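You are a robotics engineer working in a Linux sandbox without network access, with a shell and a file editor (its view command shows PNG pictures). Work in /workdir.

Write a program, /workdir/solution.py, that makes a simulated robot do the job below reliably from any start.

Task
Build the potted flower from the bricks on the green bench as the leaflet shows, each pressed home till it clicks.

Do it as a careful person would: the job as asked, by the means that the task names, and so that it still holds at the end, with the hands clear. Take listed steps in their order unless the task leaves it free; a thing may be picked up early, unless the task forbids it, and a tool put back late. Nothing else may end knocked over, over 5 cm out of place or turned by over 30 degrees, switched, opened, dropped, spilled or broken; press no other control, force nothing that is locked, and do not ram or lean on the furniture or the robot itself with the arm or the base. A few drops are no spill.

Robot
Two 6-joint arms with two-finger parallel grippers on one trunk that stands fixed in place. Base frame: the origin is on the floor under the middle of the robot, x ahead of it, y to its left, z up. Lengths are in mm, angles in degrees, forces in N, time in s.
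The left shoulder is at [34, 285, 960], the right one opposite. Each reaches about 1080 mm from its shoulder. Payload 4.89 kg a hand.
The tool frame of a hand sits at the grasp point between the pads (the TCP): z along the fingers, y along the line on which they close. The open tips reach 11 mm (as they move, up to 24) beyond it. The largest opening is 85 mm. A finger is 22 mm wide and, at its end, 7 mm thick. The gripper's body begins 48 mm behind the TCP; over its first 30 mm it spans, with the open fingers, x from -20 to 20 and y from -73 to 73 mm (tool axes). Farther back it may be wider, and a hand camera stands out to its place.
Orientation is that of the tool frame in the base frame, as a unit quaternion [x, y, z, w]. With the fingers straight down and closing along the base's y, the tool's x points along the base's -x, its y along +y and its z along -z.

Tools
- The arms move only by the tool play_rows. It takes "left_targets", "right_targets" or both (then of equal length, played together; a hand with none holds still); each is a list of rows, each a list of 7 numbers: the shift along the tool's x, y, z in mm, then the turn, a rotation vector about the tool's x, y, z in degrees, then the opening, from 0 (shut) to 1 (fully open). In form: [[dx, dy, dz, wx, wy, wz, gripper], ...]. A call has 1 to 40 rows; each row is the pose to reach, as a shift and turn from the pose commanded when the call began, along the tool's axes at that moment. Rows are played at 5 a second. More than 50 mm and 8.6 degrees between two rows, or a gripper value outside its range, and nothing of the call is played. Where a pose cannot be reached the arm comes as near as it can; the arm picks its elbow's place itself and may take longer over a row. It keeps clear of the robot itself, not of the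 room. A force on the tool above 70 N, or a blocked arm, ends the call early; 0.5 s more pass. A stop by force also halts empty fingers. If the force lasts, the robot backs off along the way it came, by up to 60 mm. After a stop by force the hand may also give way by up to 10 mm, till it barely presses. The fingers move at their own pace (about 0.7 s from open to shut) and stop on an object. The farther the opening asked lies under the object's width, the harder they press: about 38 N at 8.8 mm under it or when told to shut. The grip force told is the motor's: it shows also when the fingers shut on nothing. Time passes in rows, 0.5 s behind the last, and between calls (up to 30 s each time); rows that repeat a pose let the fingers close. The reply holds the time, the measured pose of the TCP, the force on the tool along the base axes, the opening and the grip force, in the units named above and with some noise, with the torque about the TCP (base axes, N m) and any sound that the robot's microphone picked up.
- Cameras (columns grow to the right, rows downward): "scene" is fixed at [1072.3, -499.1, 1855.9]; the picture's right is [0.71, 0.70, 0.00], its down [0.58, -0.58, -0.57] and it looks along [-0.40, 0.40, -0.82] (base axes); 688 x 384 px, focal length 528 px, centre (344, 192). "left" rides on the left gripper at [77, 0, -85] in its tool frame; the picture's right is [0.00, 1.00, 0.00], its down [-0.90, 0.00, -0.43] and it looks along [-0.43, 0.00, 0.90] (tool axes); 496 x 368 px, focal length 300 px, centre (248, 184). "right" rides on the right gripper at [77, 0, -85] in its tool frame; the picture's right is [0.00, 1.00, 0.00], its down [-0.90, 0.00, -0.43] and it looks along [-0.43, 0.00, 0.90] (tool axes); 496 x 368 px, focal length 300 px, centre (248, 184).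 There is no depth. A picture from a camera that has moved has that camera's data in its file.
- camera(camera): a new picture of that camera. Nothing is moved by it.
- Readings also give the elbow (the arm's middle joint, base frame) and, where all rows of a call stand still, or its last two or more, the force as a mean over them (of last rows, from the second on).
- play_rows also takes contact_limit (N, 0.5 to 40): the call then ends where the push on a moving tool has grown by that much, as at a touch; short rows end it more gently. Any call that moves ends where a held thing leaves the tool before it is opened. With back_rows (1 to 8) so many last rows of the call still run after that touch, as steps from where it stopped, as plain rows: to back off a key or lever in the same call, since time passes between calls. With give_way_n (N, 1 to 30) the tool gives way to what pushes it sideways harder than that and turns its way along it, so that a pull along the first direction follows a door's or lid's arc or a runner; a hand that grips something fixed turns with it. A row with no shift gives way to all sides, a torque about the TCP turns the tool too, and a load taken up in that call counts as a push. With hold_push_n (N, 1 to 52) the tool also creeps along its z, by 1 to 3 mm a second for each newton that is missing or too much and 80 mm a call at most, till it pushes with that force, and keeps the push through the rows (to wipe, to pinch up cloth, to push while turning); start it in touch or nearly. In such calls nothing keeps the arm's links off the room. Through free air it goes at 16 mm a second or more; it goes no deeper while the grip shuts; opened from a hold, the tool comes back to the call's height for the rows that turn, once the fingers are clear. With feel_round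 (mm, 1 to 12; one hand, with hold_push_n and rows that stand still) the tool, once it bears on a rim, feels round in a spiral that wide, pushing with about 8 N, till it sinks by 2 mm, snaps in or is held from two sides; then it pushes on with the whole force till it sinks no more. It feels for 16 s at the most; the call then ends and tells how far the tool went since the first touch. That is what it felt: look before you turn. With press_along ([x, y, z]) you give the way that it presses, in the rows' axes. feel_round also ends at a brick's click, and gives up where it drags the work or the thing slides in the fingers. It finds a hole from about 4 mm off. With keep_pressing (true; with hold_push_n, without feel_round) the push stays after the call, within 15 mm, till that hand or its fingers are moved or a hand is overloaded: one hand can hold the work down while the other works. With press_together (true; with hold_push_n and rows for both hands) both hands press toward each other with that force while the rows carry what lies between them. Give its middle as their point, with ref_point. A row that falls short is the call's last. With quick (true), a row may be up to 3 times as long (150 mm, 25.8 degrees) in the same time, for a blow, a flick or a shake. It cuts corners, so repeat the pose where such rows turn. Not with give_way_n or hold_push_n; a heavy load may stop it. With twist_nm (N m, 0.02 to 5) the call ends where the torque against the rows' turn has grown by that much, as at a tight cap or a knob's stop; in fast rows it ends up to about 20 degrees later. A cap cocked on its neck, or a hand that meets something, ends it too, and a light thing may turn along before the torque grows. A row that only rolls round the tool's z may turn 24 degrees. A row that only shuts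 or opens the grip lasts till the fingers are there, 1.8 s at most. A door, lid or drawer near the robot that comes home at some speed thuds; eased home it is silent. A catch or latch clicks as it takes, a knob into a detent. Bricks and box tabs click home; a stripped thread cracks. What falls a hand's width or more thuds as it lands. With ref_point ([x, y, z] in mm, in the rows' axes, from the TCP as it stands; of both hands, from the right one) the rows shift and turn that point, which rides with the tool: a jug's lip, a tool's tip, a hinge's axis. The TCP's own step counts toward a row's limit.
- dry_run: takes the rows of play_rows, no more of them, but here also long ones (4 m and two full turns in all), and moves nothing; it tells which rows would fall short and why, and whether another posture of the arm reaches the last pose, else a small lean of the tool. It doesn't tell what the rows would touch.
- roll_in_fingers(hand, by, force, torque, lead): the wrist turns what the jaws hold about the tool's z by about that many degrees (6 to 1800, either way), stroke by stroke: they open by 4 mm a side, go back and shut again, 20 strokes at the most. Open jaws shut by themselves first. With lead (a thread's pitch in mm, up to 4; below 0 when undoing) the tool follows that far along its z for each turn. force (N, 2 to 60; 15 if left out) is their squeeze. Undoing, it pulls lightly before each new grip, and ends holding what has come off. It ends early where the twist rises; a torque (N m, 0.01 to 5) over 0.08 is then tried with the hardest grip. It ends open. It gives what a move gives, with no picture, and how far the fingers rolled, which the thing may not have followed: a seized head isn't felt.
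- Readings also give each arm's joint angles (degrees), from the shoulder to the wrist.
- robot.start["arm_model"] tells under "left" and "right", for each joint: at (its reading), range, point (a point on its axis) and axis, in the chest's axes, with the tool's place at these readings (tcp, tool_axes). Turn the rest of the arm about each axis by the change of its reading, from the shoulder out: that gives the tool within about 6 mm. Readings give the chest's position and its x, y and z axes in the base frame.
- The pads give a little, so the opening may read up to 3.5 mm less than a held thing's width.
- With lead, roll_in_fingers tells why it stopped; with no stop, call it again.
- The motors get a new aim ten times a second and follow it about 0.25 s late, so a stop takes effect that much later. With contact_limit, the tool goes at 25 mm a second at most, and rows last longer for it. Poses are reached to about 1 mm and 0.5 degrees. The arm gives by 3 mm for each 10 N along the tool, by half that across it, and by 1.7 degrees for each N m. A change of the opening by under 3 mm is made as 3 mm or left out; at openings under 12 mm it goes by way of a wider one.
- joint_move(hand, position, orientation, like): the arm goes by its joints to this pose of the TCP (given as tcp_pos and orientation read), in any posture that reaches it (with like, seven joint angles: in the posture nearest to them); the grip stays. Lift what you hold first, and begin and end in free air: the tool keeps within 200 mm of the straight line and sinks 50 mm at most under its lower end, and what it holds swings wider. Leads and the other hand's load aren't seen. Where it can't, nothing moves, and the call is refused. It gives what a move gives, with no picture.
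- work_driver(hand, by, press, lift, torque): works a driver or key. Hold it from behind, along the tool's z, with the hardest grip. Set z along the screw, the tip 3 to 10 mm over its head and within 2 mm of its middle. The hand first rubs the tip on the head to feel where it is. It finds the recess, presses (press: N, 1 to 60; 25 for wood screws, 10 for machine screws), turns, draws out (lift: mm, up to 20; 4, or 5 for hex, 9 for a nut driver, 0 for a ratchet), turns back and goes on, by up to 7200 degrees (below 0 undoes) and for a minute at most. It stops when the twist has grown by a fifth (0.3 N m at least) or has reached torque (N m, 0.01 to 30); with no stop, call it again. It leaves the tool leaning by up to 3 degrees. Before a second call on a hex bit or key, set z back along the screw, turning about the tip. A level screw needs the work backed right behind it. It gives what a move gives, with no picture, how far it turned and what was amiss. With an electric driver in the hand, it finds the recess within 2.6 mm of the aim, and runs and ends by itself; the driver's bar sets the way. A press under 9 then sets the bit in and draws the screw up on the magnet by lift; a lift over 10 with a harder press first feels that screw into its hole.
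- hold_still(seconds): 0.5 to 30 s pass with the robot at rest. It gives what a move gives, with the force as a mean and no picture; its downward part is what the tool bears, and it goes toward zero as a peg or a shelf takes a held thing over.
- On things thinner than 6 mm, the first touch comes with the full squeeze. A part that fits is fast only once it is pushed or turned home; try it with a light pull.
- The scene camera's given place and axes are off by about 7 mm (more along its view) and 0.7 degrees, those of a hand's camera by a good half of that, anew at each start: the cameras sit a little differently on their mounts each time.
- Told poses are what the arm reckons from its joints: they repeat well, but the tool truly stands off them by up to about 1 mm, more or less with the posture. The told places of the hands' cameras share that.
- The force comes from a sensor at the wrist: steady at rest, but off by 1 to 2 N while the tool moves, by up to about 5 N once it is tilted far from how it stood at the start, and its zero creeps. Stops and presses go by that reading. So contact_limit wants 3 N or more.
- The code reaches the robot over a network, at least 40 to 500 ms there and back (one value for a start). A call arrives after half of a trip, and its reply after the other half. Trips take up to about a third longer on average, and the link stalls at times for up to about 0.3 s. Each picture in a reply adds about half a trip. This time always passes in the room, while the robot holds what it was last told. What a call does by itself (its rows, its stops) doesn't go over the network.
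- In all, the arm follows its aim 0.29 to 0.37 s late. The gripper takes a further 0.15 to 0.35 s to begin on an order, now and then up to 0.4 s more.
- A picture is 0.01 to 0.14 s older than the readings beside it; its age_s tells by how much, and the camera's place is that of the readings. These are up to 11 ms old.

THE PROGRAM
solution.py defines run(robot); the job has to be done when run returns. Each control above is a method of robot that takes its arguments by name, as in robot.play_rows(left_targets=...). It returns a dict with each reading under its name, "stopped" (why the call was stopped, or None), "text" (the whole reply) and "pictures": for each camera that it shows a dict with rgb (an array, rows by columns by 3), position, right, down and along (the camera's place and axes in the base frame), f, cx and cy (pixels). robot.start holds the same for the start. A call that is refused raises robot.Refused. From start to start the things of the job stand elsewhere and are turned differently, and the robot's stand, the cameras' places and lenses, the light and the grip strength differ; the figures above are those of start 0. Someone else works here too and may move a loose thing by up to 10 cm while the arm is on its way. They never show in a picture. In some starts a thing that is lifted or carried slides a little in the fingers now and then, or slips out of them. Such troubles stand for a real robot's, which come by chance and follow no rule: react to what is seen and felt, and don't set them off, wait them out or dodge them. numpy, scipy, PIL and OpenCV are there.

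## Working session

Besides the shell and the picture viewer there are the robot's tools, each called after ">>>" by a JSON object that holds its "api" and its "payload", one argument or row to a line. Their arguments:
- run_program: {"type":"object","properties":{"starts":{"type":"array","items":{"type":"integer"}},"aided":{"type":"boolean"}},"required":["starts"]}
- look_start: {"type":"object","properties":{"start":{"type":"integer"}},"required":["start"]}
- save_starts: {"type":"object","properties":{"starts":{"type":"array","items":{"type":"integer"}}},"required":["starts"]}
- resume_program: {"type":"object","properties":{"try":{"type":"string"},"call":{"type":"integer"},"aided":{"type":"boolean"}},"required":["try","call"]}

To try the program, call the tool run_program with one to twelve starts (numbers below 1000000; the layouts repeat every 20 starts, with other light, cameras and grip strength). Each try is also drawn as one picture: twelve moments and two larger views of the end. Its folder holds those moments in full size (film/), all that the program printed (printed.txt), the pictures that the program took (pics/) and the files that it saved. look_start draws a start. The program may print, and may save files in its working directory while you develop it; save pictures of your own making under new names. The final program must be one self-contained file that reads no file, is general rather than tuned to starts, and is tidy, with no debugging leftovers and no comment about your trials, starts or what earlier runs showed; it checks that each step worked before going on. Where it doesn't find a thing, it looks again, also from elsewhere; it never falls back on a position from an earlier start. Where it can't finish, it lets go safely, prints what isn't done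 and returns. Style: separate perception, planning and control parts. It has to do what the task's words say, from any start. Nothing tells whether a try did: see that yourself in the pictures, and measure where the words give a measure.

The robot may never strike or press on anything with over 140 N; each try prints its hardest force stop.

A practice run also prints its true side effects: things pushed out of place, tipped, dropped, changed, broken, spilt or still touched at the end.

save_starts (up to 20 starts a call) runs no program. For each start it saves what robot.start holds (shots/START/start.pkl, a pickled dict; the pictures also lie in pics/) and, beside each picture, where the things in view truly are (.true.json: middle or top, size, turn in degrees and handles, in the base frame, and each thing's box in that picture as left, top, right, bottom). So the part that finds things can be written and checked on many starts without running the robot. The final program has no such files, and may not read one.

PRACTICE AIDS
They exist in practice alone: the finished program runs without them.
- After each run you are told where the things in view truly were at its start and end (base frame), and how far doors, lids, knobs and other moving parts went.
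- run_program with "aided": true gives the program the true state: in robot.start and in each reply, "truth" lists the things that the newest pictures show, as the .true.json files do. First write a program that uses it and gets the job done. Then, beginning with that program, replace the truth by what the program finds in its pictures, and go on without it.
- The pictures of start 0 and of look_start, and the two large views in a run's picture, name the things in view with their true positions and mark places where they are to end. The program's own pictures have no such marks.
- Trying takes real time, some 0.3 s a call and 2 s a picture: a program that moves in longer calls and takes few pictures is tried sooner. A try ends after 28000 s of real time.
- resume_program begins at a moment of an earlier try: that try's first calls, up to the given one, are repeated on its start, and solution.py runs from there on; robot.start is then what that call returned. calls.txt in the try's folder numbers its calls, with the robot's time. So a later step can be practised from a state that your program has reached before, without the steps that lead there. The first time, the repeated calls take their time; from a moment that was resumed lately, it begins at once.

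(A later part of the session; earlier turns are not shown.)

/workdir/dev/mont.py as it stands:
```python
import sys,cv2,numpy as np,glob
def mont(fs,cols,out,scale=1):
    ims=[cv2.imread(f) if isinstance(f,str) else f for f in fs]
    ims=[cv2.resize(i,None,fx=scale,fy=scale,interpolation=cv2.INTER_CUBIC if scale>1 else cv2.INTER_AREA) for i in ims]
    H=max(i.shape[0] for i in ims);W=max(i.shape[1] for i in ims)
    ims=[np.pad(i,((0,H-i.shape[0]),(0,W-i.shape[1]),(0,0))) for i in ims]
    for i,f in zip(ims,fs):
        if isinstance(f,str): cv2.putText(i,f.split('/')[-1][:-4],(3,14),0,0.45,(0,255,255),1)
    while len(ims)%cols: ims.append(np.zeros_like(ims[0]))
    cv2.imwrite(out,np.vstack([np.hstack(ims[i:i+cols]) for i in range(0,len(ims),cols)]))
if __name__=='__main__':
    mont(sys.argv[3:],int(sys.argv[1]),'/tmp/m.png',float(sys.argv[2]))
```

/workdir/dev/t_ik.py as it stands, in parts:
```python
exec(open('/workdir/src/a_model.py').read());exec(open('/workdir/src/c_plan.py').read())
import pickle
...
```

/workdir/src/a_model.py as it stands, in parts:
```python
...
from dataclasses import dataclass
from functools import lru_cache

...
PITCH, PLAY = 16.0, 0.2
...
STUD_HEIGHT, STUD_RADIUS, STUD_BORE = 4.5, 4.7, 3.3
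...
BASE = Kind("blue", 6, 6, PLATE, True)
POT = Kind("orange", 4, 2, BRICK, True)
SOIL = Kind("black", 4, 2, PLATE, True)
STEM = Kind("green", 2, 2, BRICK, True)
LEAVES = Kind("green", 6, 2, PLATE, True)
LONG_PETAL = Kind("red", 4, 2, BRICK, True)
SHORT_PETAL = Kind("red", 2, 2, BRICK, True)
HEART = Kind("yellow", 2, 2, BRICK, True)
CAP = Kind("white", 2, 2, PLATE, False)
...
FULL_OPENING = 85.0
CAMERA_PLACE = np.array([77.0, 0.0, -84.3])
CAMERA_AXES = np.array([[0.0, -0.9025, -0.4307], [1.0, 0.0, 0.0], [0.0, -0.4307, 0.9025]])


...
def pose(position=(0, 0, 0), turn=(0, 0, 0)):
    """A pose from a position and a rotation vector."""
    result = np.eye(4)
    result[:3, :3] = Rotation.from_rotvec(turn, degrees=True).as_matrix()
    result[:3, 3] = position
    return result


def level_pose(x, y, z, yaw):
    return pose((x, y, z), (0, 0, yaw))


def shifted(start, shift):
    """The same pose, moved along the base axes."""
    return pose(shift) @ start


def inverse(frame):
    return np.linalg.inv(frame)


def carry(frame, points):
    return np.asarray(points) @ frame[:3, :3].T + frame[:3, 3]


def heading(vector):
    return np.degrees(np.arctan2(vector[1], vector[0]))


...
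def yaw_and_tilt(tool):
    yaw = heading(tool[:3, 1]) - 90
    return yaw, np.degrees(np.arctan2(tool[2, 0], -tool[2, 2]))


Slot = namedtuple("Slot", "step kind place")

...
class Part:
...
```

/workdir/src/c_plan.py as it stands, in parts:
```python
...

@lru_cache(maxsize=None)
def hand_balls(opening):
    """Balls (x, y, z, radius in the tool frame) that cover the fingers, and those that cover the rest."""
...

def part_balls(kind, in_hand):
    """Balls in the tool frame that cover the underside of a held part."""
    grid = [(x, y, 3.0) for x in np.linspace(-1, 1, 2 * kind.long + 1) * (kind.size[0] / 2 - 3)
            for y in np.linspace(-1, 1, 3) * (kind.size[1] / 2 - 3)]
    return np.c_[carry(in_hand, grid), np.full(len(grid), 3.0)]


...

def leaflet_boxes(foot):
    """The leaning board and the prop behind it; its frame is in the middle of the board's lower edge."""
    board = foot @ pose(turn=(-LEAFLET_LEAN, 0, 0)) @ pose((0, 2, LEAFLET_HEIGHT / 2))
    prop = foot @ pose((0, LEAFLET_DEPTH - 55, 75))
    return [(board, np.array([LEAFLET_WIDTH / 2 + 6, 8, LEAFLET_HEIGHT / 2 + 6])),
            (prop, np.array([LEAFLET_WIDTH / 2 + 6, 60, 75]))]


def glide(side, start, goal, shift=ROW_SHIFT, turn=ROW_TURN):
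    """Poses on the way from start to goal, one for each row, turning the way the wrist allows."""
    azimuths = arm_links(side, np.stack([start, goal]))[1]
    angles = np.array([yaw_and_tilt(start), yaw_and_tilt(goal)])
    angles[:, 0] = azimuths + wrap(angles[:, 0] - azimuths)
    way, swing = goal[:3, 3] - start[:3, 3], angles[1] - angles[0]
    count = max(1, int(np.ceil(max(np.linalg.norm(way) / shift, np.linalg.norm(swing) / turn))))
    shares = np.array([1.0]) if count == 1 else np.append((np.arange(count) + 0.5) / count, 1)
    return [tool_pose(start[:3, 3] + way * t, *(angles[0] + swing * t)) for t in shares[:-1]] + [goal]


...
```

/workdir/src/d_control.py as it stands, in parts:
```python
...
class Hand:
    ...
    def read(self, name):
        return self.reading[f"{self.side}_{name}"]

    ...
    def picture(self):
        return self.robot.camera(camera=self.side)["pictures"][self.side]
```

```bash
cd /workdir; ls -la --time-style=full-iso runs/008_start0 runs/008_start17 | cut -c24-120; grep -c camera runs/008_start0/calls.txt; python3 - <<'EOF'
import pickle,numpy as np
from scipy.spatial.transform import Rotation as Rot
np.set_printoptions(suppress=True,precision=2,linewidth=200)
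exec(open('src/a_model.py').read())
for s in (0,17):
  L=pickle.load(open(f'runs/008_start{s}/log.pkl','rb'))
  for e in L[1:16]:
    r=e['reading'];c=e['pic'];T=pose(r['right_tcp_pos']);T[:3,:3]=Rot.from_quat(r['right_orientation']).as_matrix()
    C=np.c_[c['right'],c['down'],c['along']]
    print(e['tag'],T[:3,:3].T@(c['position']-T[:3,3]),Rot.from_matrix(T[:3,:3].T@C@CAMERA_AXES.T).as_rotvec(degrees=True),round(yaw_and_tilt(T)[0]),c['age_s'])
EOF
```

```text
nt     4096 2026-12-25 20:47:38.232803419 +0000 .
nt     4096 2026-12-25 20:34:38.908770548 +0000 ..
nt 35578893 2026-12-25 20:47:11.068802273 +0000 calls.pkl
nt     7609 1970-01-01 00:00:00.000000000 +0000 calls.txt
nt     4096 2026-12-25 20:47:38.200803417 +0000 film
nt  1617736 1970-01-01 00:00:00.000000000 +0000 film.png
nt 32291505 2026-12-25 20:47:11.040802272 +0000 log.pkl
nt     4096 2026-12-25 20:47:11.012700524 +0000 pics
nt     8985 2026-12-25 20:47:11.020802271 +0000 printed.txt
nt    22839 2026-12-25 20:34:38.915441582 +0000 solution.py



nt     4096 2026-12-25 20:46:01.688799347 +0000 .
nt     4096 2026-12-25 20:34:38.908770548 +0000 ..
nt 29910534 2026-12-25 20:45:34.292798191 +0000 calls.pkl
nt     6693 1970-01-01 00:00:00.000000000 +0000 calls.txt
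nt     4096 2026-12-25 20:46:01.560799341 +0000 film
nt  1572306 1970-01-01 00:00:00.000000000 +0000 film.png
nt 26766083 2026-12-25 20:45:34.260798190 +0000 log.pkl
nt     4096 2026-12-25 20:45:34.204408501 +0000 pics
nt     8387 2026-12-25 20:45:34.240798189 +0000 printed.txt
nt    22839 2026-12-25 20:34:37.572665232 +0000 solution.py
58
survey [ 77.11   0.53 -84.04] [-0.07 -0.11  0.03] 0 0.057
survey [ 76.86   0.26 -84.31] [-0.13  0.02 -0.03] 0 0.043
survey [ 77.31   0.54 -84.04] [ 0.01 -0.08 -0.01] 0 0.043
survey2 [ 77.26   0.4  -84.01] [-0.05 -0.04 -0.  ] 0 0.028
survey2 [ 77.36   0.4  -84.41] [-0.04 -0.04 -0.01] 0 0.038
survey2 [ 77.     0.73 -84.1 ] [-0.06 -0.03  0.01] 0 0.048
survey2 [ 77.2    0.43 -84.2 ] [-0.07 -0.03 -0.01] 0 0.025
calib [ 77.2   -0.39 -84.24] [ 0.1   0.16 -0.08] -135 0.042
calib [ 77.08   0.1  -84.16] [-0.12  0.07 -0.02] -45 0.05
calib [ 76.82   0.36 -84.23] [-0.04 -0.04 -0.09] 45 0.025
calib [ 76.58  -0.05 -84.3 ] [0.12 0.02 0.05] -225 0.044
pick [ 76.49   0.16 -84.33] [ 0.01 -0.08 -0.13] 72 0.046
place [ 76.99   0.5  -84.22] [-0.03 -0.03 -0.07] -9 0.057
check [ 76.83   0.49 -84.23] [-0.08 -0.01 -0.07] -9 0.055
pick [ 76.97   0.42 -84.28] [-0.03 -0.07 -0.06] 7 0.029
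survey [ 76.7   -0.18 -84.3 ] [-0.05  0.07 -0.12] -2 0.098
survey [ 76.63  -0.27 -84.2 ] [-0.    0.04 -0.15] -2 0.09
survey [ 76.78  -0.41 -84.4 ] [-0.1   0.03 -0.16] -2 0.085
survey2 [ 76.42  -0.66 -84.2 ] [-0.01  0.05 -0.15] -2 0.086
survey2 [ 76.63   0.06 -84.21] [-0.09  0.03 -0.01] -2 0.092
survey2 [ 76.93  -0.61 -84.34] [-0.12 -0.05 -0.15] -2 0.088
survey2 [ 76.82  -0.28 -84.26] [-0.02  0.11 -0.14] -2 0.075
calib [ 76.97   0.33 -84.44] [ 0.05  0.01 -0.14] -137 0.081
calib [ 76.82   0.03 -84.14] [ 0.05  0.05 -0.06] -47 0.093
calib [ 76.7   -0.51 -84.31] [-0.11 -0.03 -0.08] 43 0.074
calib [ 77.07   0.11 -84.36] [ 0.09 -0.08 -0.1 ] -227 0.075
pick [ 76.78  -0.29 -84.26] [-0.03 -0.03 -0.08] 39 0.083
place [ 76.7   -0.07 -84.43] [-0.02 -0.   -0.05] -5 0.079
check [ 76.51  -0.41 -84.2 ] [-0.    0.11 -0.02] -5 0.088
pick [ 76.64  -0.55 -84.19] [-0.09 -0.05 -0.13] 4 0.091
```

```bash
cd /workdir; python3 - <<'EOF'
import pickle,numpy as np,cv2,sys
sys.path.insert(0,'dev');from mont import mont
L=pickle.load(open('runs/008_start0/log.pkl','rb'))
P=[e for e in L if e['tag']=='place']
ims=[P[i]['pic']['rgb'][40:340,108:388,::-1].copy() for i in (1,4,6,7,9,12,13,14)]
mont(ims,4,'/tmp/m.png',1.75)
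EOF
```

```text
(no output)
```

View /tmp/m.png

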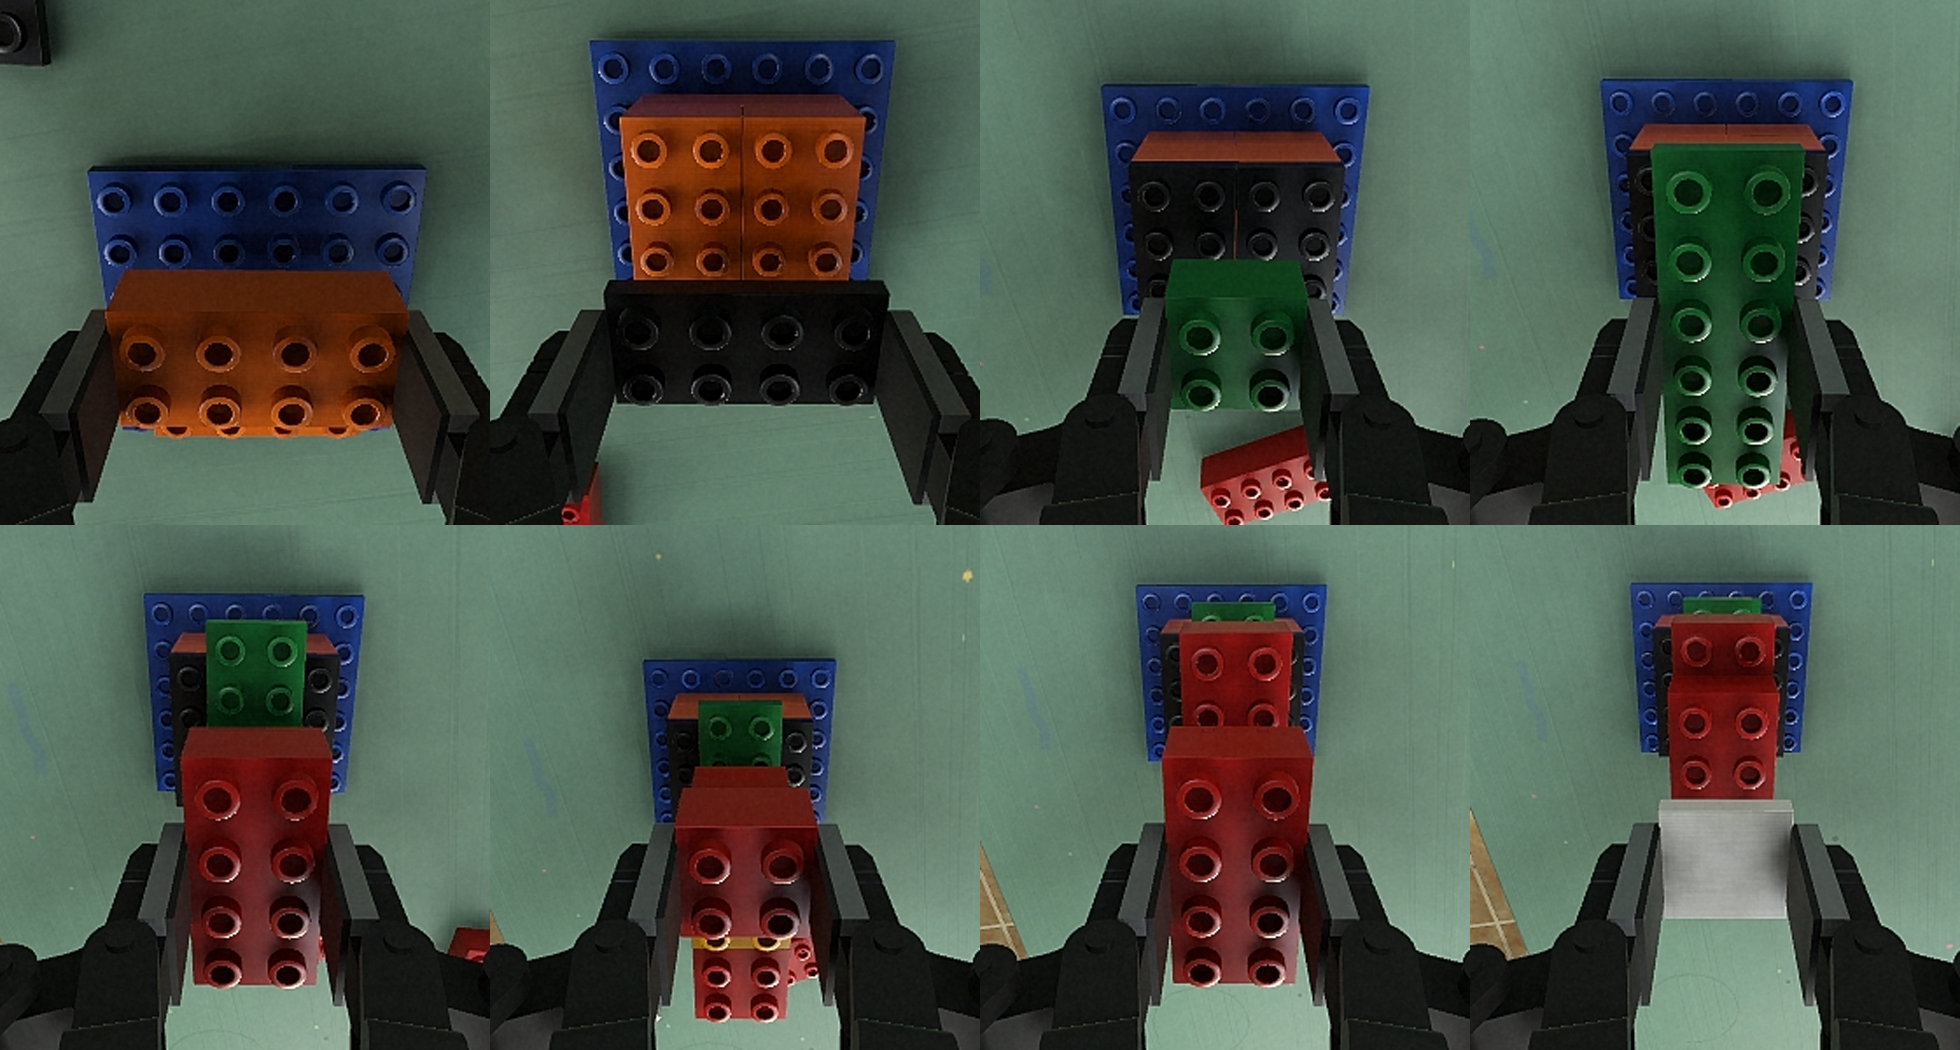

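```bash
cd /workdir; cat > dev/colours.py <<'EOF'
import pickle,numpy as np,cv2,json,collections
np.set_printoptions(suppress=True,precision=2,linewidth=200)
S=collections.defaultdict(list);B=[]
def proj(c,P):
    d=P-np.array(c['position']);z=d@np.array(c['along'])
    return np.c_[d@np.array(c['right'])/z*c['f']+c['cx'],d@np.array(c['down'])/z*c['f']+c['cy']]
canvas=np.full((700,1400,3),255,np.uint8)
for s in range(20):
    d=pickle.load(open(f'shots/{s}/start.pkl','rb'))
    for cam in('left','right','scene'):
        im=d['pictures'][cam]['rgb'].astype('f4')
        hsv=cv2.cvtColor(im/255,cv2.COLOR_RGB2HSV)
        m=(hsv[...,0]>75)&(hsv[...,0]<190)&(hsv[...,1]>.08)&(hsv[...,1]<.42)&(hsv[...,2]>.25)
        if m.mean()<.1: continue
        bench=np.median(im[m],0);B.append([*bench,*np.median(hsv[m],0)])
        for t in json.load(open(f'shots/{s}/pics/000_{cam}.true.json'))['things']:
            if 'leaf' in t['name']: continue
            x0,y0,x1,y1=t['box']
            if x0<3 or y0<3 or x1>im.shape[1]-3 or y1>(im.shape[0]-3 if cam=='scene' else 215): continue
            cx,cy=(x0+x1)//2,(y0+y1)//2;r=max(2,min(x1-x0,y1-y0)//5)
            c=np.median(im[cy-r:cy+r+1,cx-r:cx+r+1].reshape(-1,3),0)
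            n=c/bench*np.array([115,150,128.])
            S[t['name'].split()[0]].append([*n])
            q=np.log((c+12)/(bench+12));a=q[0]-q[1];b=q[2]-(q[0]+q[1])/2;l=np.log((c.max()+12)/(bench.max()+12))
            col=tuple(int(v) for v in c[::-1]*0.85)
            cv2.circle(canvas,(int(350+a*150),int(350+b*150)),3,col,-1);cv2.circle(canvas,(int(1050+a*150),int(250-l*200)),3,col,-1)
B=np.array(B);print('bench',np.percentile(B,[0,5,50,95,100],axis=0))
for k,v in S.items():
    v=np.array(v,'f4');h=cv2.cvtColor(v[None]/255,cv2.COLOR_RGB2HSV)[0];h[:,0]=(h[:,0]+60)%360-60
    print(k,len(v),np.percentile(h,[0,5,50,95,100],axis=0).T)
for x in (350,1050): cv2.line(canvas,(x,0),(x,700),(0,0,0))
cv2.line(canvas,(0,350),(700,350),(0,0,0));cv2.line(canvas,(700,250),(1400,250),(0,0,0))
cv2.imwrite('/tmp/m.png',canvas)
EOF
python3 dev/colours.py
```

```text
Traceback (most recent call last):
  File "/workdir/dev/colours.py", line 18, in <module>
    x0,y0,x1,y1=t['box']
                ~^^^^^^^
KeyError: 'box'
```

```bash
cd /workdir; sed -i "s/if 'leaf' in t\['name'\]: continue/if 'leaf' in t['name'] or 'box' not in t: continue/" dev/colours.py; python3 dev/colours.py | tr -s ' ' | tr '\n' ' ' | sed 's/\]\] /]]\n/g'
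```

```text
bench [[ 94. 109. 88. 92.73 0.13 0.43]  [ 97.85 120.95 94.8 98.7 0.15 0.47]  [125. 151. 127. 117.27 0.18 0.59]  [159.1 186.1 162.05 153.16 0.23 0.73]  [185. 212. 187. 162.35 0.24 0.83]]
blue 32 [[218.07 219.86 222.54 223.78 224.6 ]  [ 0.34 0.38 0.71 0.83 0.84]  [ 0.45 0.48 0.57 0.68 0.71]]
orange 103 [[15.57 19.99 24.12 29.33 82.99]  [ 0.17 0.49 0.81 0.89 0.93]  [ 0.52 0.6 0.8 0.9 1.02]]
green 84 [[126.09 132.47 134.85 140.24 143.06]  [ 0.2 0.36 0.65 0.74 0.78]  [ 0.24 0.35 0.45 0.58 0.76]]
yellow 32 [[38.3 38.7 41.19 47.93 51.49]  [ 0.48 0.65 0.81 0.96 0.97]  [ 0.45 0.61 0.75 0.84 0.85]]
black 56 [[ 41.36 105.92 173.48 211.16 244.35]  [ 0.01 0.02 0.06 0.11 0.14]  [ 0.09 0.1 0.21 0.45 0.65]]
red 100 [[-10.32 -0.71 1.45 3.14 5.19]  [ 0.29 0.44 0.71 0.85 0.86]  [ 0.35 0.51 0.65 0.79 0.82]]
white 26 [[ 64.42 82.56 168.11 196.94 198.4 ]  [ 0.03 0.03 0.08 0.16 0.17]  [ 0.71 0.78 0.95 1.06 1.07]]
```

View /tmp/m.png

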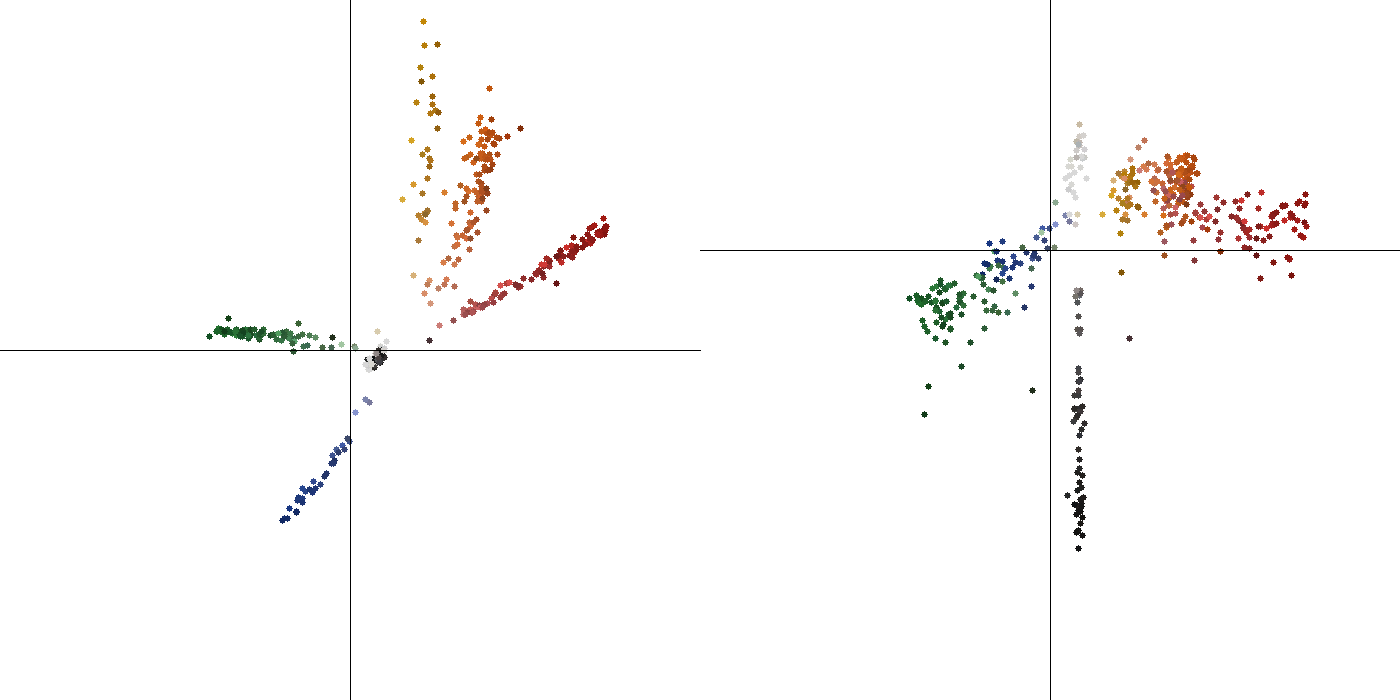

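```bash
cd /workdir/src; python3 - <<'EOF'
s=open('a_model.py').read()
s=s.replace("from functools import lru_cache","from functools import cached_property, lru_cache")
s=s.replace('''CAMERA_PLACE = np.array([77.0, 0.0, -84.3])
CAMERA_AXES = np.array([[0.0, -0.9025, -0.4307], [1.0, 0.0, 0.0], [0.0, -0.4307, 0.9025]])
''','''CAMERA_MOUNT = np.array([[0, -0.90251, -0.43067, 76.9], [1, 0, 0, 0], [0, -0.43067, 0.90251, -84.3], [0, 0, 0, 1]])
''')
p=open('c_plan.py').read()
a=p.index('@lru_cache(maxsize=None)\ndef hand_balls');b=p.index('def part_balls')
hb=p[a:b]; p=p[:a]+p[b:]
a=p.index('def leaflet_boxes');b=p.index('def glide')
lb=p[a:b]; p=p[:a]+p[b:]
s=s.replace('Slot = namedtuple(',hb+lb+'Slot = namedtuple(')
open('a_model.py','w').write(s);open('c_plan.py','w').write(p)
EOF
cat > b_see.py <<'EOF'

# ======================================================================================================
# Perception
# ======================================================================================================

LABELS = {name: number for number, name in
          enumerate(("other", "bench", "grey", "white", "black", "red", "orange", "yellow", "green", "blue"))}
BENCH_COLOUR = np.float32([120, 150, 128])


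def sample(image, pixels):
    """The image, interpolated at an array (rows x columns x 2) of pixel places."""
    return cv2.remap(image, np.float32(pixels - 0.5), None, cv2.INTER_LINEAR, borderMode=cv2.BORDER_REPLICATE)


class View:
    """One picture with its camera. `fix` is how the camera truly sits against its told place."""

    def __init__(self, picture, fix=np.eye(4), opening=None):
        self.told = pose(picture["position"])
        self.told[:3, :3] = Rotation.from_matrix(np.c_[picture["right"], picture["down"], picture["along"]]).as_matrix()
        self.fix, self.opening = fix, opening
        self.focal, self.centre = picture["f"], np.array([picture["cx"], picture["cy"]])
        self.rgb = np.float32(picture["rgb"])
        self.size = np.array(self.rgb.shape[1::-1])

    @property
    def camera(self):
        return self.told @ self.fix

    @property
    def tool(self):
        return self.told @ inverse(CAMERA_MOUNT)

    def pinhole(self, local):
        return self.focal * local[..., :2] / np.maximum(local[..., 2:], 1.0) + self.centre

    def project(self, points):
        return self.pinhole(carry(inverse(self.camera), points))

    def scale_at(self, point):
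        """Pixels for each millimetre."""
        return self.focal / max(carry(inverse(self.camera), point)[2], 1.0)

    def on_level(self, pixels, height):
        """Where the rays through these pixels meet a level plane."""
        flat = (np.asarray(pixels, float) - self.centre) / self.focal
        rays = np.concatenate([flat, np.ones_like(flat[..., :1])], -1) @ self.camera[:3, :3].T
        return self.camera[:3, 3] + rays * ((self.camera[2, 3] - height) / np.maximum(-rays[..., 2:], 1e-3))

    def look_up(self, image, pixels):
        at = np.clip(pixels, 0, self.size - 1).astype(np.int32)
        return image[at[..., 1], at[..., 0]]

    def outline(self, box):
        """A mask of where a box shows."""
        frame, half = box
        corners = carry(frame, half * np.array([(x, y, z) for x in (-1, 1) for y in (-1, 1) for z in (-1, 1)]))
        hull = cv2.convexHull(np.int32(np.clip(self.project(corners) - 0.5, -2e4, 2e4).round()))
        return cv2.fillConvexPoly(np.zeros(self.rgb.shape[:2], np.uint8), hull, 1) > 0

    @cached_property
    def open_field(self):
        """A mask of the pixels that are neither on the border nor behind the hand's own fingers."""
        mask = np.zeros(self.rgb.shape[:2], np.uint8)
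        mask[3:-3, 3:-3] = 1
        if self.opening is not None:
            balls = np.vstack(hand_balls(round(self.opening)))
            local = carry(inverse(CAMERA_MOUNT @ self.fix), balls[:, :3])
            for middle, radius in zip(local, balls[:, 3]):
                if middle[2] > 2 * radius:
                    spot = tuple(int(value) for value in self.pinhole(middle))
                    cv2.circle(mask, spot, int(self.focal * (1.25 * radius + 1.5) / middle[2]), 0, -1)
        return mask > 0

    @cached_property
    def smooth(self):
        return cv2.GaussianBlur(self.rgb, (0, 0), 0.7)

    @cached_property
    def labels(self):
        """A colour name for each pixel, judged against the bench round it to cancel light and colour cast."""
        image = cv2.GaussianBlur(self.rgb, (0, 0), 1.0)
        hue, saturation, value = cv2.split(cv2.cvtColor(image / 255, cv2.COLOR_RGB2HSV))
        bench = (hue > 70) & (hue < 190) & (saturation > 0.08) & (saturation < 0.42) & (value > 0.2)
        usual = np.median(image[bench], 0) if bench.sum() > 500 else BENCH_COLOUR
        for _ in range(2):
            weighted = np.dstack([image, np.ones_like(hue)]) * bench[..., None]
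            local = cv2.GaussianBlur(cv2.resize(weighted, None, fx=0.125, fy=0.125, interpolation=cv2.INTER_AREA),
                                     (0, 0), 4)
            local = cv2.resize((local[..., :3] + 0.02 * usual) / (local[..., 3:] + 0.02), tuple(self.size))
            hue, saturation, value = cv2.split(cv2.cvtColor(image / local * BENCH_COLOUR / 150, cv2.COLOR_RGB2HSV))
            bench = (hue > 95) & (hue < 175) & (saturation > 0.115) & (saturation < 0.36) & (value > 0.4)
        hue = (hue + 40) % 360 - 40
        pale = saturation < 0.115
        tests = {"bench": bench,
                 "white": (saturation < 0.2) & (value > 1.15),
                 "black": ((saturation < 0.38) & (value < 0.45)) | (pale & (value < 0.7)),
                 "grey": pale,
                 "red": (hue < 11) & (saturation > 0.2),
                 "orange": (hue < 34) & (saturation > 0.25),
                 "yellow": (hue > 34) & (hue < 65) & (saturation > 0.3),
                 "green": (hue > 105) & (hue < 165) & (saturation > 0.36),
                 "blue": (hue > 200) & (hue < 255)}
        return np.select(list(tests.values()), [LABELS[name] for name in tests]).astype(np.uint8)

    def shows(self, *colours):
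        return np.isin(self.labels, [LABELS[colour] for colour in colours]) & self.open_field

    @cached_property
    def slopes(self):
        return [cv2.Sobel(self.smooth, cv2.CV_32F, 1 - axis, axis, scale=0.125) for axis in (0, 1)]

    @cached_property
    def noise(self):
        """The colour slope (levels for each pixel) that grain alone makes."""
        return max(0.8, float(np.median(np.linalg.norm(self.slopes[0][::3, ::3], axis=2))))

    @cached_property
    def grain(self):
        """Edge directions as complex numbers of doubled angle: size 1 on a clear edge, 0 on plain ground."""
        x, y = self.slopes
        xx, yy, xy = (cv2.GaussianBlur((a * b).sum(2), (0, 0), 0.8) for a, b in ((x, x), (y, y), (x, y)))
        return np.complex64((xx - yy + 2j * xy) / (xx + yy + (4 * self.noise) ** 2) * self.open_field)


@lru_cache(maxsize=None)
def edge_model(kind):
    """Points on a part's edges, each as five rows: place, direction, the two faces' normals, the faces' widths."""
    rows, size, axes = [], kind.size, np.eye(3)
    for along, first, second in ((0, 1, 2), (1, 0, 2), (2, 0, 1)):
        for a, b in ((-1, -1), (-1, 1), (1, -1), (1, 1)):
            corner = (a * axes[first] + b * axes[second] + axes[2]) * size / 2
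            for t in np.linspace(-1, 1, int(size[along] / 2.2)) * (size[along] / 2 - 1.5):
                rows.append((corner + t * axes[along], axes[along], a * axes[first], b * axes[second],
                             (size[second], size[first], 0)))
    for x, y in kind.studs:
        for radius, phase in ((STUD_RADIUS, 0.0), (STUD_BORE, 0.5)):
            for angle in (np.arange(10) + phase) * np.pi / 5:
                c, s = np.cos(angle), np.sin(angle)
                rows.append(((x + radius * c, y + radius * s, kind.top), (-s, c, 0), axes[2], axes[2], (99, 99, 1)))
    return np.array(rows, float)


def hidden_by(part, eye, points):
    """Which of the points the part's body or studs hide from the eye."""
    to_part = inverse(part.pose)
    start = carry(to_part, points)
    way = carry(to_part, eye) - start
    way[np.abs(way) < 1e-9] = 1e-9
    half = part.kind.size / 2 - 0.05
    low, high = ((0, 0, part.kind.height / 2) + np.array([-half, half])[:, None] - start) / way
    enter, leave = np.minimum(low, high).max(1), np.maximum(low, high).min(1)
    hidden = (enter < leave) & (leave > 0)
    if part.kind.studded:
        for level in part.kind.height + STUD_HEIGHT * np.array([0.0, 0.33, 0.66, 0.98]):
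            t = (level - start[:, 2]) / way[:, 2]
            spot = start[:, :2] + t[:, None] * way[:, :2]
            hidden |= ((t > -1e-6) & (np.abs(spot) < half[:2]).all(1)
                       & (np.linalg.norm(spot % PITCH - PITCH / 2, axis=1) < STUD_RADIUS + 0.3))
    return hidden


def unhidden(view, points, parts):
    eye = view.camera[:3, 3]
    seen = np.ones(len(points), bool)
    for part in parts:
        seen[seen] = ~hidden_by(part, eye, points[seen])
    return seen


def visible_edges(view, parts, others=()):
    """The edge points of the parts that face the camera unhidden: places, directions, whether on a stud."""
    eye, found = view.camera[:3, 3], []
    for part in parts:
        model = edge_model(part.kind)
        sight = carry(inverse(part.pose), eye) - model[:, 0]
        facing = np.einsum("nkj,nj->nk", model[:, 2:4], sight) / np.sum(sight ** 2, 1, keepdims=True)
        breadth = facing * model[:, 4, :2] * view.focal
        model = model[(breadth.max(1) > 0) & ((breadth.min(1) <= 0) | (breadth.min(1) > 3))]
        found.append(np.c_[carry(part.pose, model[:, 0]), model[:, 1] @ part.pose[:3, :3].T, model[:, 4, 2]])
    found = np.vstack(found)
    found = found[unhidden(view, found[:, :3], [*parts, *others])]
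    return found[:, :3], found[:, 3:6], found[:, 6] > 0


def visible_faces(view, parts, others=()):
    """Points spread over the parts' unhidden faces, with the colour label that each should show."""
    eye, points, labels = view.camera[:3, 3], [], []
    for part in parts:
        half = part.kind.size / 2
        ticks = [np.linspace(-1, 1, max(1, round(h / 4))) * (h - 4) if h > 5 else np.zeros(1) for h in half]
        for axis in range(3):
            side = np.sign((carry(inverse(part.pose), eye) - (0, 0, half[2]))[axis])
            if axis == 2 or half[2] > 5:
                grid = np.meshgrid(*[[side * half[i]] if i == axis else ticks[i] for i in range(3)])
                face = np.stack(grid, -1).reshape(-1, 3) + (0, 0, half[2] + 0.1 * (axis == 2))
                points.append(carry(part.pose, face))
                labels.append(np.full(len(face), LABELS[part.kind.colour]))
    points, labels = np.vstack(points), np.concatenate(labels)
    seen = unhidden(view, points, [*parts, *others])
    return points[seen], labels[seen]


def image_normals(view, points, directions):
    pixels = view.project(points)
    along = view.project(points + 0.1 * directions) - pixels
    along /= np.maximum(np.linalg.norm(along, axis=1, keepdims=True), 1e-9)
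    return pixels, along[:, ::-1] * (1, -1)


def nearest_edges(view, pixels, normals, reach):
    """Along each normal: the offset of the most likely picture edge, and how clear it is (0 to 1)."""
    steps = np.arange(-np.ceil(reach + 1), np.ceil(reach + 1) + 0.1, 0.5)
    line = pixels[:, None] + steps[None, :, None] * normals[:, None]
    along = (normals[:, ::-1] * (1, -1))[:, None]
    profile = sum(sample(view.smooth, line + aside * along) for aside in (-0.8, 0, 0.8)) / 3
    slope = np.linalg.norm(profile[:, 2:] - profile[:, :-2], axis=2)
    before, at, after = slope[:, :-2], slope[:, 1:-1], slope[:, 2:]
    peak = (at >= before) & (at > after)
    offsets = steps[2:-2] + 0.25 * (before - after) / np.minimum(before - 2 * at + after, -1e-6)
    merit = peak * np.sqrt(at) * np.exp(-np.minimum((offsets / reach) ** 2, 50))
    best = (np.arange(len(pixels)), merit.argmax(1))
    clear = at[best] ** 2 / (at[best] ** 2 + (5 * view.noise) ** 2)
    return np.where(peak[best], offsets[best], 0), clear * peak[best]


def align(sights, spread, reaches=(4, 3, 2, 1.5, 1.2, 1.2)):
    """Finds the numbers that lay model edges on picture edges.

    `sights(numbers)` lists (view, camera pose, parts, the pose to carry them by, things in front of them);
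    `spread` is how far each number is expected to stray from zero.
    """
    spread, numbers = np.array(spread, float), np.zeros(len(spread))
    for reach in reaches:
        matches = []
        for view, camera, parts, frame, others in sights(numbers):
            undo = view.camera @ inverse(camera) @ frame
            points, directions, on_stud = visible_edges(view, [Part(p.kind, undo @ p.pose) for p in parts], others)
            pixels, normals = image_normals(view, points, directions)
            keep = view.look_up(view.open_field, pixels)
            if keep.sum() < 12:
                return None
            pixels, normals = pixels[keep], normals[keep]
            offsets, clear = nearest_edges(view, pixels, normals, reach)
            matches.append((carry(inverse(undo), points[keep]), normals, np.sum(pixels * normals, 1) + offsets,
                            clear * np.where(on_stud[keep], STUD_TRUST, 1.0)))

        def misses(trial):
            return np.concatenate([np.sum(view.pinhole(carry(inverse(camera) @ frame, points)) * normals, 1) - aim
                                   for (view, camera, _, frame, _), (points, normals, aim, _)
                                   in zip(sights(trial), matches)])

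        trust, miss = np.concatenate([match[3] for match in matches]), misses(numbers)
        slopes = np.stack([misses(numbers + 0.01 * unit) - miss for unit in np.eye(len(spread))], 1) / 0.01
        step = np.zeros(len(spread))
        for _ in range(4):
            weights = trust / (1 + ((miss + slopes @ step) / (0.4 * reach)) ** 2) ** 2 / EDGE_ERROR ** 2
            step = -np.linalg.solve(slopes.T @ (weights[:, None] * slopes) + np.diag(spread ** -2.0),
                                    slopes.T @ (weights * miss) + numbers / spread ** 2)
        numbers = numbers + step
    return numbers


STUD_TRUST, EDGE_ERROR = 0.5, 1.5


def moved(parts, frame):
    return [Part(part.kind, frame @ part.pose) for part in parts]


def settle(view, parts, frame, spread, others=(), pivot=None, reaches=(4, 3, 2, 1.5, 1.2, 1.2)):
    """Refines the pose of a rigid group; it may shift along and turn about the pivot's axes within `spread`."""
    pivot = pose(frame[:3, 3]) if pivot is None else pivot
    rest = inverse(pivot) @ frame

    def placed(numbers):
        return pivot @ pose(numbers[:3], numbers[3:]) @ rest

    numbers = align(lambda trial: [(view, view.camera, parts, placed(trial), others)], spread, reaches)
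    return frame if numbers is None else placed(numbers)


Match = namedtuple("Match", "edges colour seen")


def judge(view, parts, others=()):
    """How well the picture bears the parts out: the share of edges, of colour, and of the parts that is in view."""
    points, directions, on_stud = visible_edges(view, parts, others)
    pixels, normals = image_normals(view, points, directions)
    keep = view.look_up(view.open_field, pixels)
    faces, labels = visible_faces(view, parts, others)
    spots = view.project(faces)
    shown = view.look_up(view.open_field, spots)
    if keep.sum() < 12 or not shown.any():
        return Match(0.0, 0.0, 0.0)
    offsets, clear = nearest_edges(view, pixels[keep], normals[keep], 2.0)
    agree = (view.look_up(view.grain, pixels[keep]) * np.conj(normals[keep] @ (1, 1j)) ** 2).real > 0
    support = np.sqrt(clear) * agree * (np.abs(offsets) < 1.2)
    edges = np.mean([support[group].mean() for group in (on_stud[keep], ~on_stud[keep]) if group.sum() > 5])
    return Match(edges, np.mean(view.look_up(view.labels, spots[shown]) == labels[shown]), keep.mean())


def sweep(view, parts, frames, shifts, others=()):
    """Tries each pose at each shift in the picture; gives the best score and its pose, shifted level."""
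    best = (-1.0, frames[0])
    for frame in frames:
        placed = moved(parts, frame)
        points, directions, on_stud = visible_edges(view, placed, others)
        faces, labels = visible_faces(view, placed, others)
        if len(points) < 12 or not len(faces):
            continue
        score = 0.0
        for group, share in ((on_stud, 0.4), (~on_stud, 0.6 if on_stud.any() else 1.0)):
            if group.any():
                thin = np.flatnonzero(group)[np.linspace(0, group.sum() - 1, min(group.sum(), 70)).astype(int)]
                pixels, normals = image_normals(view, points[thin], directions[thin])
                grain = view.look_up(view.grain, pixels + shifts[:, None])
                score = score + share * (grain @ np.complex64(np.conj(normals @ (1, 1j)) ** 2)).real / len(thin)
        thin = slice(None, None, 1 + len(faces) // 50)
        agree = view.look_up(view.labels, view.project(faces[thin]) + shifts[:, None]) == labels[thin]
        score = score + 0.5 * agree.mean(1)
        if score.max() > best[0]:
            middle = points.mean(0)
            way = view.on_level(view.project(middle) + shifts[score.argmax()], middle[2]) - middle
            best = (score.max(), shifted(frame, way))
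    return best


def shift_grid(radius, step):
    ticks = np.arange(-int(radius / step), int(radius / step) + 1) * step
    grid = np.stack(np.meshgrid(ticks, ticks), -1).reshape(-1, 2)
    return np.float32(grid[np.linalg.norm(grid, axis=1) <= radius + 1e-6])


def turned(frame, angles):
    """The pose turned about the upright through its own origin, once for each angle."""
    return [level_pose(*frame[:3, 3], angle) @ pose(-frame[:3, 3]) @ frame for angle in angles]


ON_BENCH = (10, 10, 0.3, 0.05, 0.05, 10)


def find_near(view, parts, frame, radius, angles, others=(), spread=ON_BENCH):
    """The pose of a rigid group that lies within the radius of a guess, turned by one of the angles."""
    scale = view.scale_at(frame[:3, 3])
    step = max(1.5, 1.2 * scale)
    frame = sweep(view, parts, turned(frame, angles), shift_grid(radius * scale, step), others)[1]
    frame = sweep(view, parts, turned(frame, (-4, -2, 0, 2, 4)), shift_grid(3 * step, step / 2), others)[1]
    return settle(view, parts, frame, spread, others)
EOF
cat > /workdir/dev/common.py <<'EOF'
import pickle,json,sys,time,os
for _f in ('a_model','b_see','c_plan','d_control'):
    exec(compile(open(f'/workdir/src/{_f}.py').read(),f'/workdir/src/{_f}.py','exec'))
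from mont import mont
np.set_printoptions(suppress=True,precision=2,linewidth=200)
NAMES={'blue base plate':BASE,'orange two-by-four brick':POT,'black two-by-four building plate':SOIL,'green two-by-two brick':STEM,'green two-by-six building plate':LEAVES,'red two-by-four brick':LONG_PETAL,'red two-by-two brick':SHORT_PETAL,'yellow two-by-two brick':HEART,'white two-by-two building tile':CAP}
def parts_of(truth): return [Part(NAMES[t['name']],level_pose(*t['centre'][:2],t['foot_top_z'][0],t['yaw'])) for t in truth if t['name'] in NAMES]
PAL=np.uint8([(255,0,255),(150,190,160),(128,128,128),(255,255,255),(0,0,0),(0,0,220),(0,128,255),(0,230,230),(0,120,0),(220,60,0)])
def lab(v):
    im=PAL[v.labels].copy(); im[~v.open_field]//=2; return im
def draw(v,groups,k=2,others=()):
    im=cv2.resize(np.uint8(v.rgb[...,::-1]),None,fx=k,fy=k,interpolation=cv2.INTER_CUBIC)
    for g in groups:
        p,_,_=visible_edges(v,g,[o for o in others if o not in g]); u=v.project(p); u=u[v.look_up(v.open_field,u)]
        for x,y in (u*k).astype(int): im[y:y+1,x:x+1]=(255,255,0)
    return im
EOF
cat > /workdir/dev/t_cal.py <<'EOF'
exec(open('/workdir/dev/common.py').read())
for s in (0,17):
    L=pickle.load(open(f'/workdir/runs/008_start{s}/log.pkl','rb'))
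    E=[e for e in L if e['tag'] in('calib',)]
    V=[View(e['pic'],opening=85) for e in E]
    b=[p for p in parts_of(E[0]['truth']) if p.kind==BASE][0]
    G=[Part(BASE,np.eye(4))]
    t=time.time()
    F=[find_near(v,G,b.pose,15,range(-6,7,3),spread=(10,10,6,1,1,10)) for v in V]
    print(time.time()-t,[judge(v,moved(G,f)) for v,f in zip(V,F)])
    for f in F: print(f[:3,3],Rotation.from_matrix(f[:3,:3]).as_euler('xyz',degrees=True))
    from scipy.optimize import least_squares
    cor=np.array([(x,y,6.4) for x in(-48,48) for y in(-48,48)])
    def res(x):
        return np.concatenate([(v.pinhole(carry(inverse(v.told@pose(x[:3],x[3:6]))@level_pose(x[6],x[7],740,x[8]),cor))-v.project(carry(f,cor))).ravel() for v,f in zip(V,F)])
    r=least_squares(res,[0]*6+[*b.pose[:2,3],heading(b.pose[:3,0])]);x0=r.x;print(x0,np.abs(r.fun).max())
    def sights(n):
        x=x0+n; return [(v,v.told@pose(x[:3],x[3:6]),G,level_pose(x[6],x[7],740,x[8]),()) for v in V]
    x=x0+align(sights,[5,5,5,1,1,1,10,10,10],(2,1.5,1.2,1.2));print('joint',x)
    fix=pose(x[:3],x[3:6]);pickle.dump(fix,open(f'/tmp/fix{s}.pkl','wb'))
    V=[View(e['pic'],fix,85) for e in L if e['tag'] in('calib','survey2')]
    for v in V:
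        f=settle(v,G,level_pose(x[6],x[7],740,x[8]),(10,10,6,1,1,10));print(f[:3,3],Rotation.from_matrix(f[:3,:3]).as_euler('xyz',degrees=True),np.array(judge(v,moved(G,f))))
    if s==17:
        v=V[-1];mont([draw(v,[moved(G,f)],4)[150:900,600:1500],cv2.resize(lab(V[1]),None,fx=2,fy=2)],2,'/tmp/m.png')
EOF
cd /workdir/dev; python3 t_cal.py
```

```text
0.344254732131958 [Match(edges=np.float32(0.8934177), colour=np.float64(1.0), seen=np.float64(1.0)), Match(edges=np.float32(0.6344759), colour=np.float64(1.0), seen=np.float64(1.0)), Match(edges=np.float32(0.9382054), colour=np.float64(1.0), seen=np.float64(1.0)), Match(edges=np.float32(0.656603), colour=np.float64(1.0), seen=np.float64(1.0))]
[600.74 -28.95 735.57] [ -0.12   0.23 170.99]
[597.12 -23.53 737.64] [  0.03  -0.01 170.83]
[594.14 -27.2  735.44] [ -0.29  -0.02 170.98]
[598.4  -33.64 738.43] [ -0.05   0.01 170.84]
[ 66.57  48.63  17.98   0.93 -30.18  64.88 597.91 -28.09  99.32] 2.310617692475688
joint [ 69.67  47.73  17.12   0.24 -30.63  64.66 597.62 -28.1   99.4 ]
[597.62 -28.1  740.  ] [ 0.   0.  99.4] [0. 0. 0.]
[597.62 -28.1  740.  ] [ 0.   0.  99.4] [0. 0. 0.]
[596.43 -29.81 737.86] [-0.05  0.03 99.58] [0.17 0.12 1.  ]
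[597.13 -27.25 739.49] [-0.01 -0.05 98.17] [0.24 0.   0.65]
[597.67 -28.   740.19] [ 0.    0.45 99.44] [0.9  1.   0.47]
[597.06 -28.95 738.61] [ 0.32  0.09 99.39] [0.88 1.   0.48]
[598.34 -28.59 738.52] [-0.09  0.21 99.48] [0.88 1.   0.46]
[598.57 -27.87 740.48] [-0.12 -0.07 99.4 ] [0.9  1.   0.47]
0.27580785751342773 [Match(edges=np.float32(0.87481326), colour=np.float64(1.0), seen=np.float64(1.0)), Match(edges=np.float32(0.88422877), colour=np.float64(1.0), seen=np.float64(1.0)), Match(edges=np.float32(0.90738815), colour=np.float64(1.0), seen=np.float64(1.0)), Match(edges=np.float32(0.873023), colour=np.float64(0.9479166666666666), seen=np.float64(1.0))]
[628.48 -95.18 736.96] [  0.17   0.27 175.01]
[629.   -97.27 736.6 ] [  0.08   0.33 174.97]
[631.13 -95.92 736.57] [ -0.33   0.16 174.95]
[630.12 -94.13 736.9 ] [  0.08  -0.49 175.07]
[  9.94   1.41  -2.88   0.07  -2.74   4.96 629.66 -95.71 169.36] 0.5375657605326296
joint [ 10.08   1.5   -3.01   0.1   -2.77   4.94 629.65 -95.71 169.37]
[633.37 -95.98 738.88] [ -0.02   0.05 169.37] [0.34 0.74 1.  ]
[631.2  -95.01 739.53] [ -0.1    0.11 169.18] [0.36 0.93 1.  ]
[629.09 -96.17 735.89] [  0.07  -0.06 169.38] [0.36 0.95 0.76]
[629.65 -95.71 740.  ] [  0.     0.   169.37] [0. 0. 0.]
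[629.97 -95.67 740.19] [ -0.04   0.1  169.38] [0.88 1.   1.  ]
[629.65 -95.77 739.86] [  0.28   0.06 169.32] [0.88 1.   1.  ]
[629.72 -95.66 739.82] [ -0.07   0.34 169.3 ] [0.91 1.   1.  ]
[629.55 -95.71 740.14] [ -0.14  -0.26 169.43] [0.88 0.95 1.  ]
```

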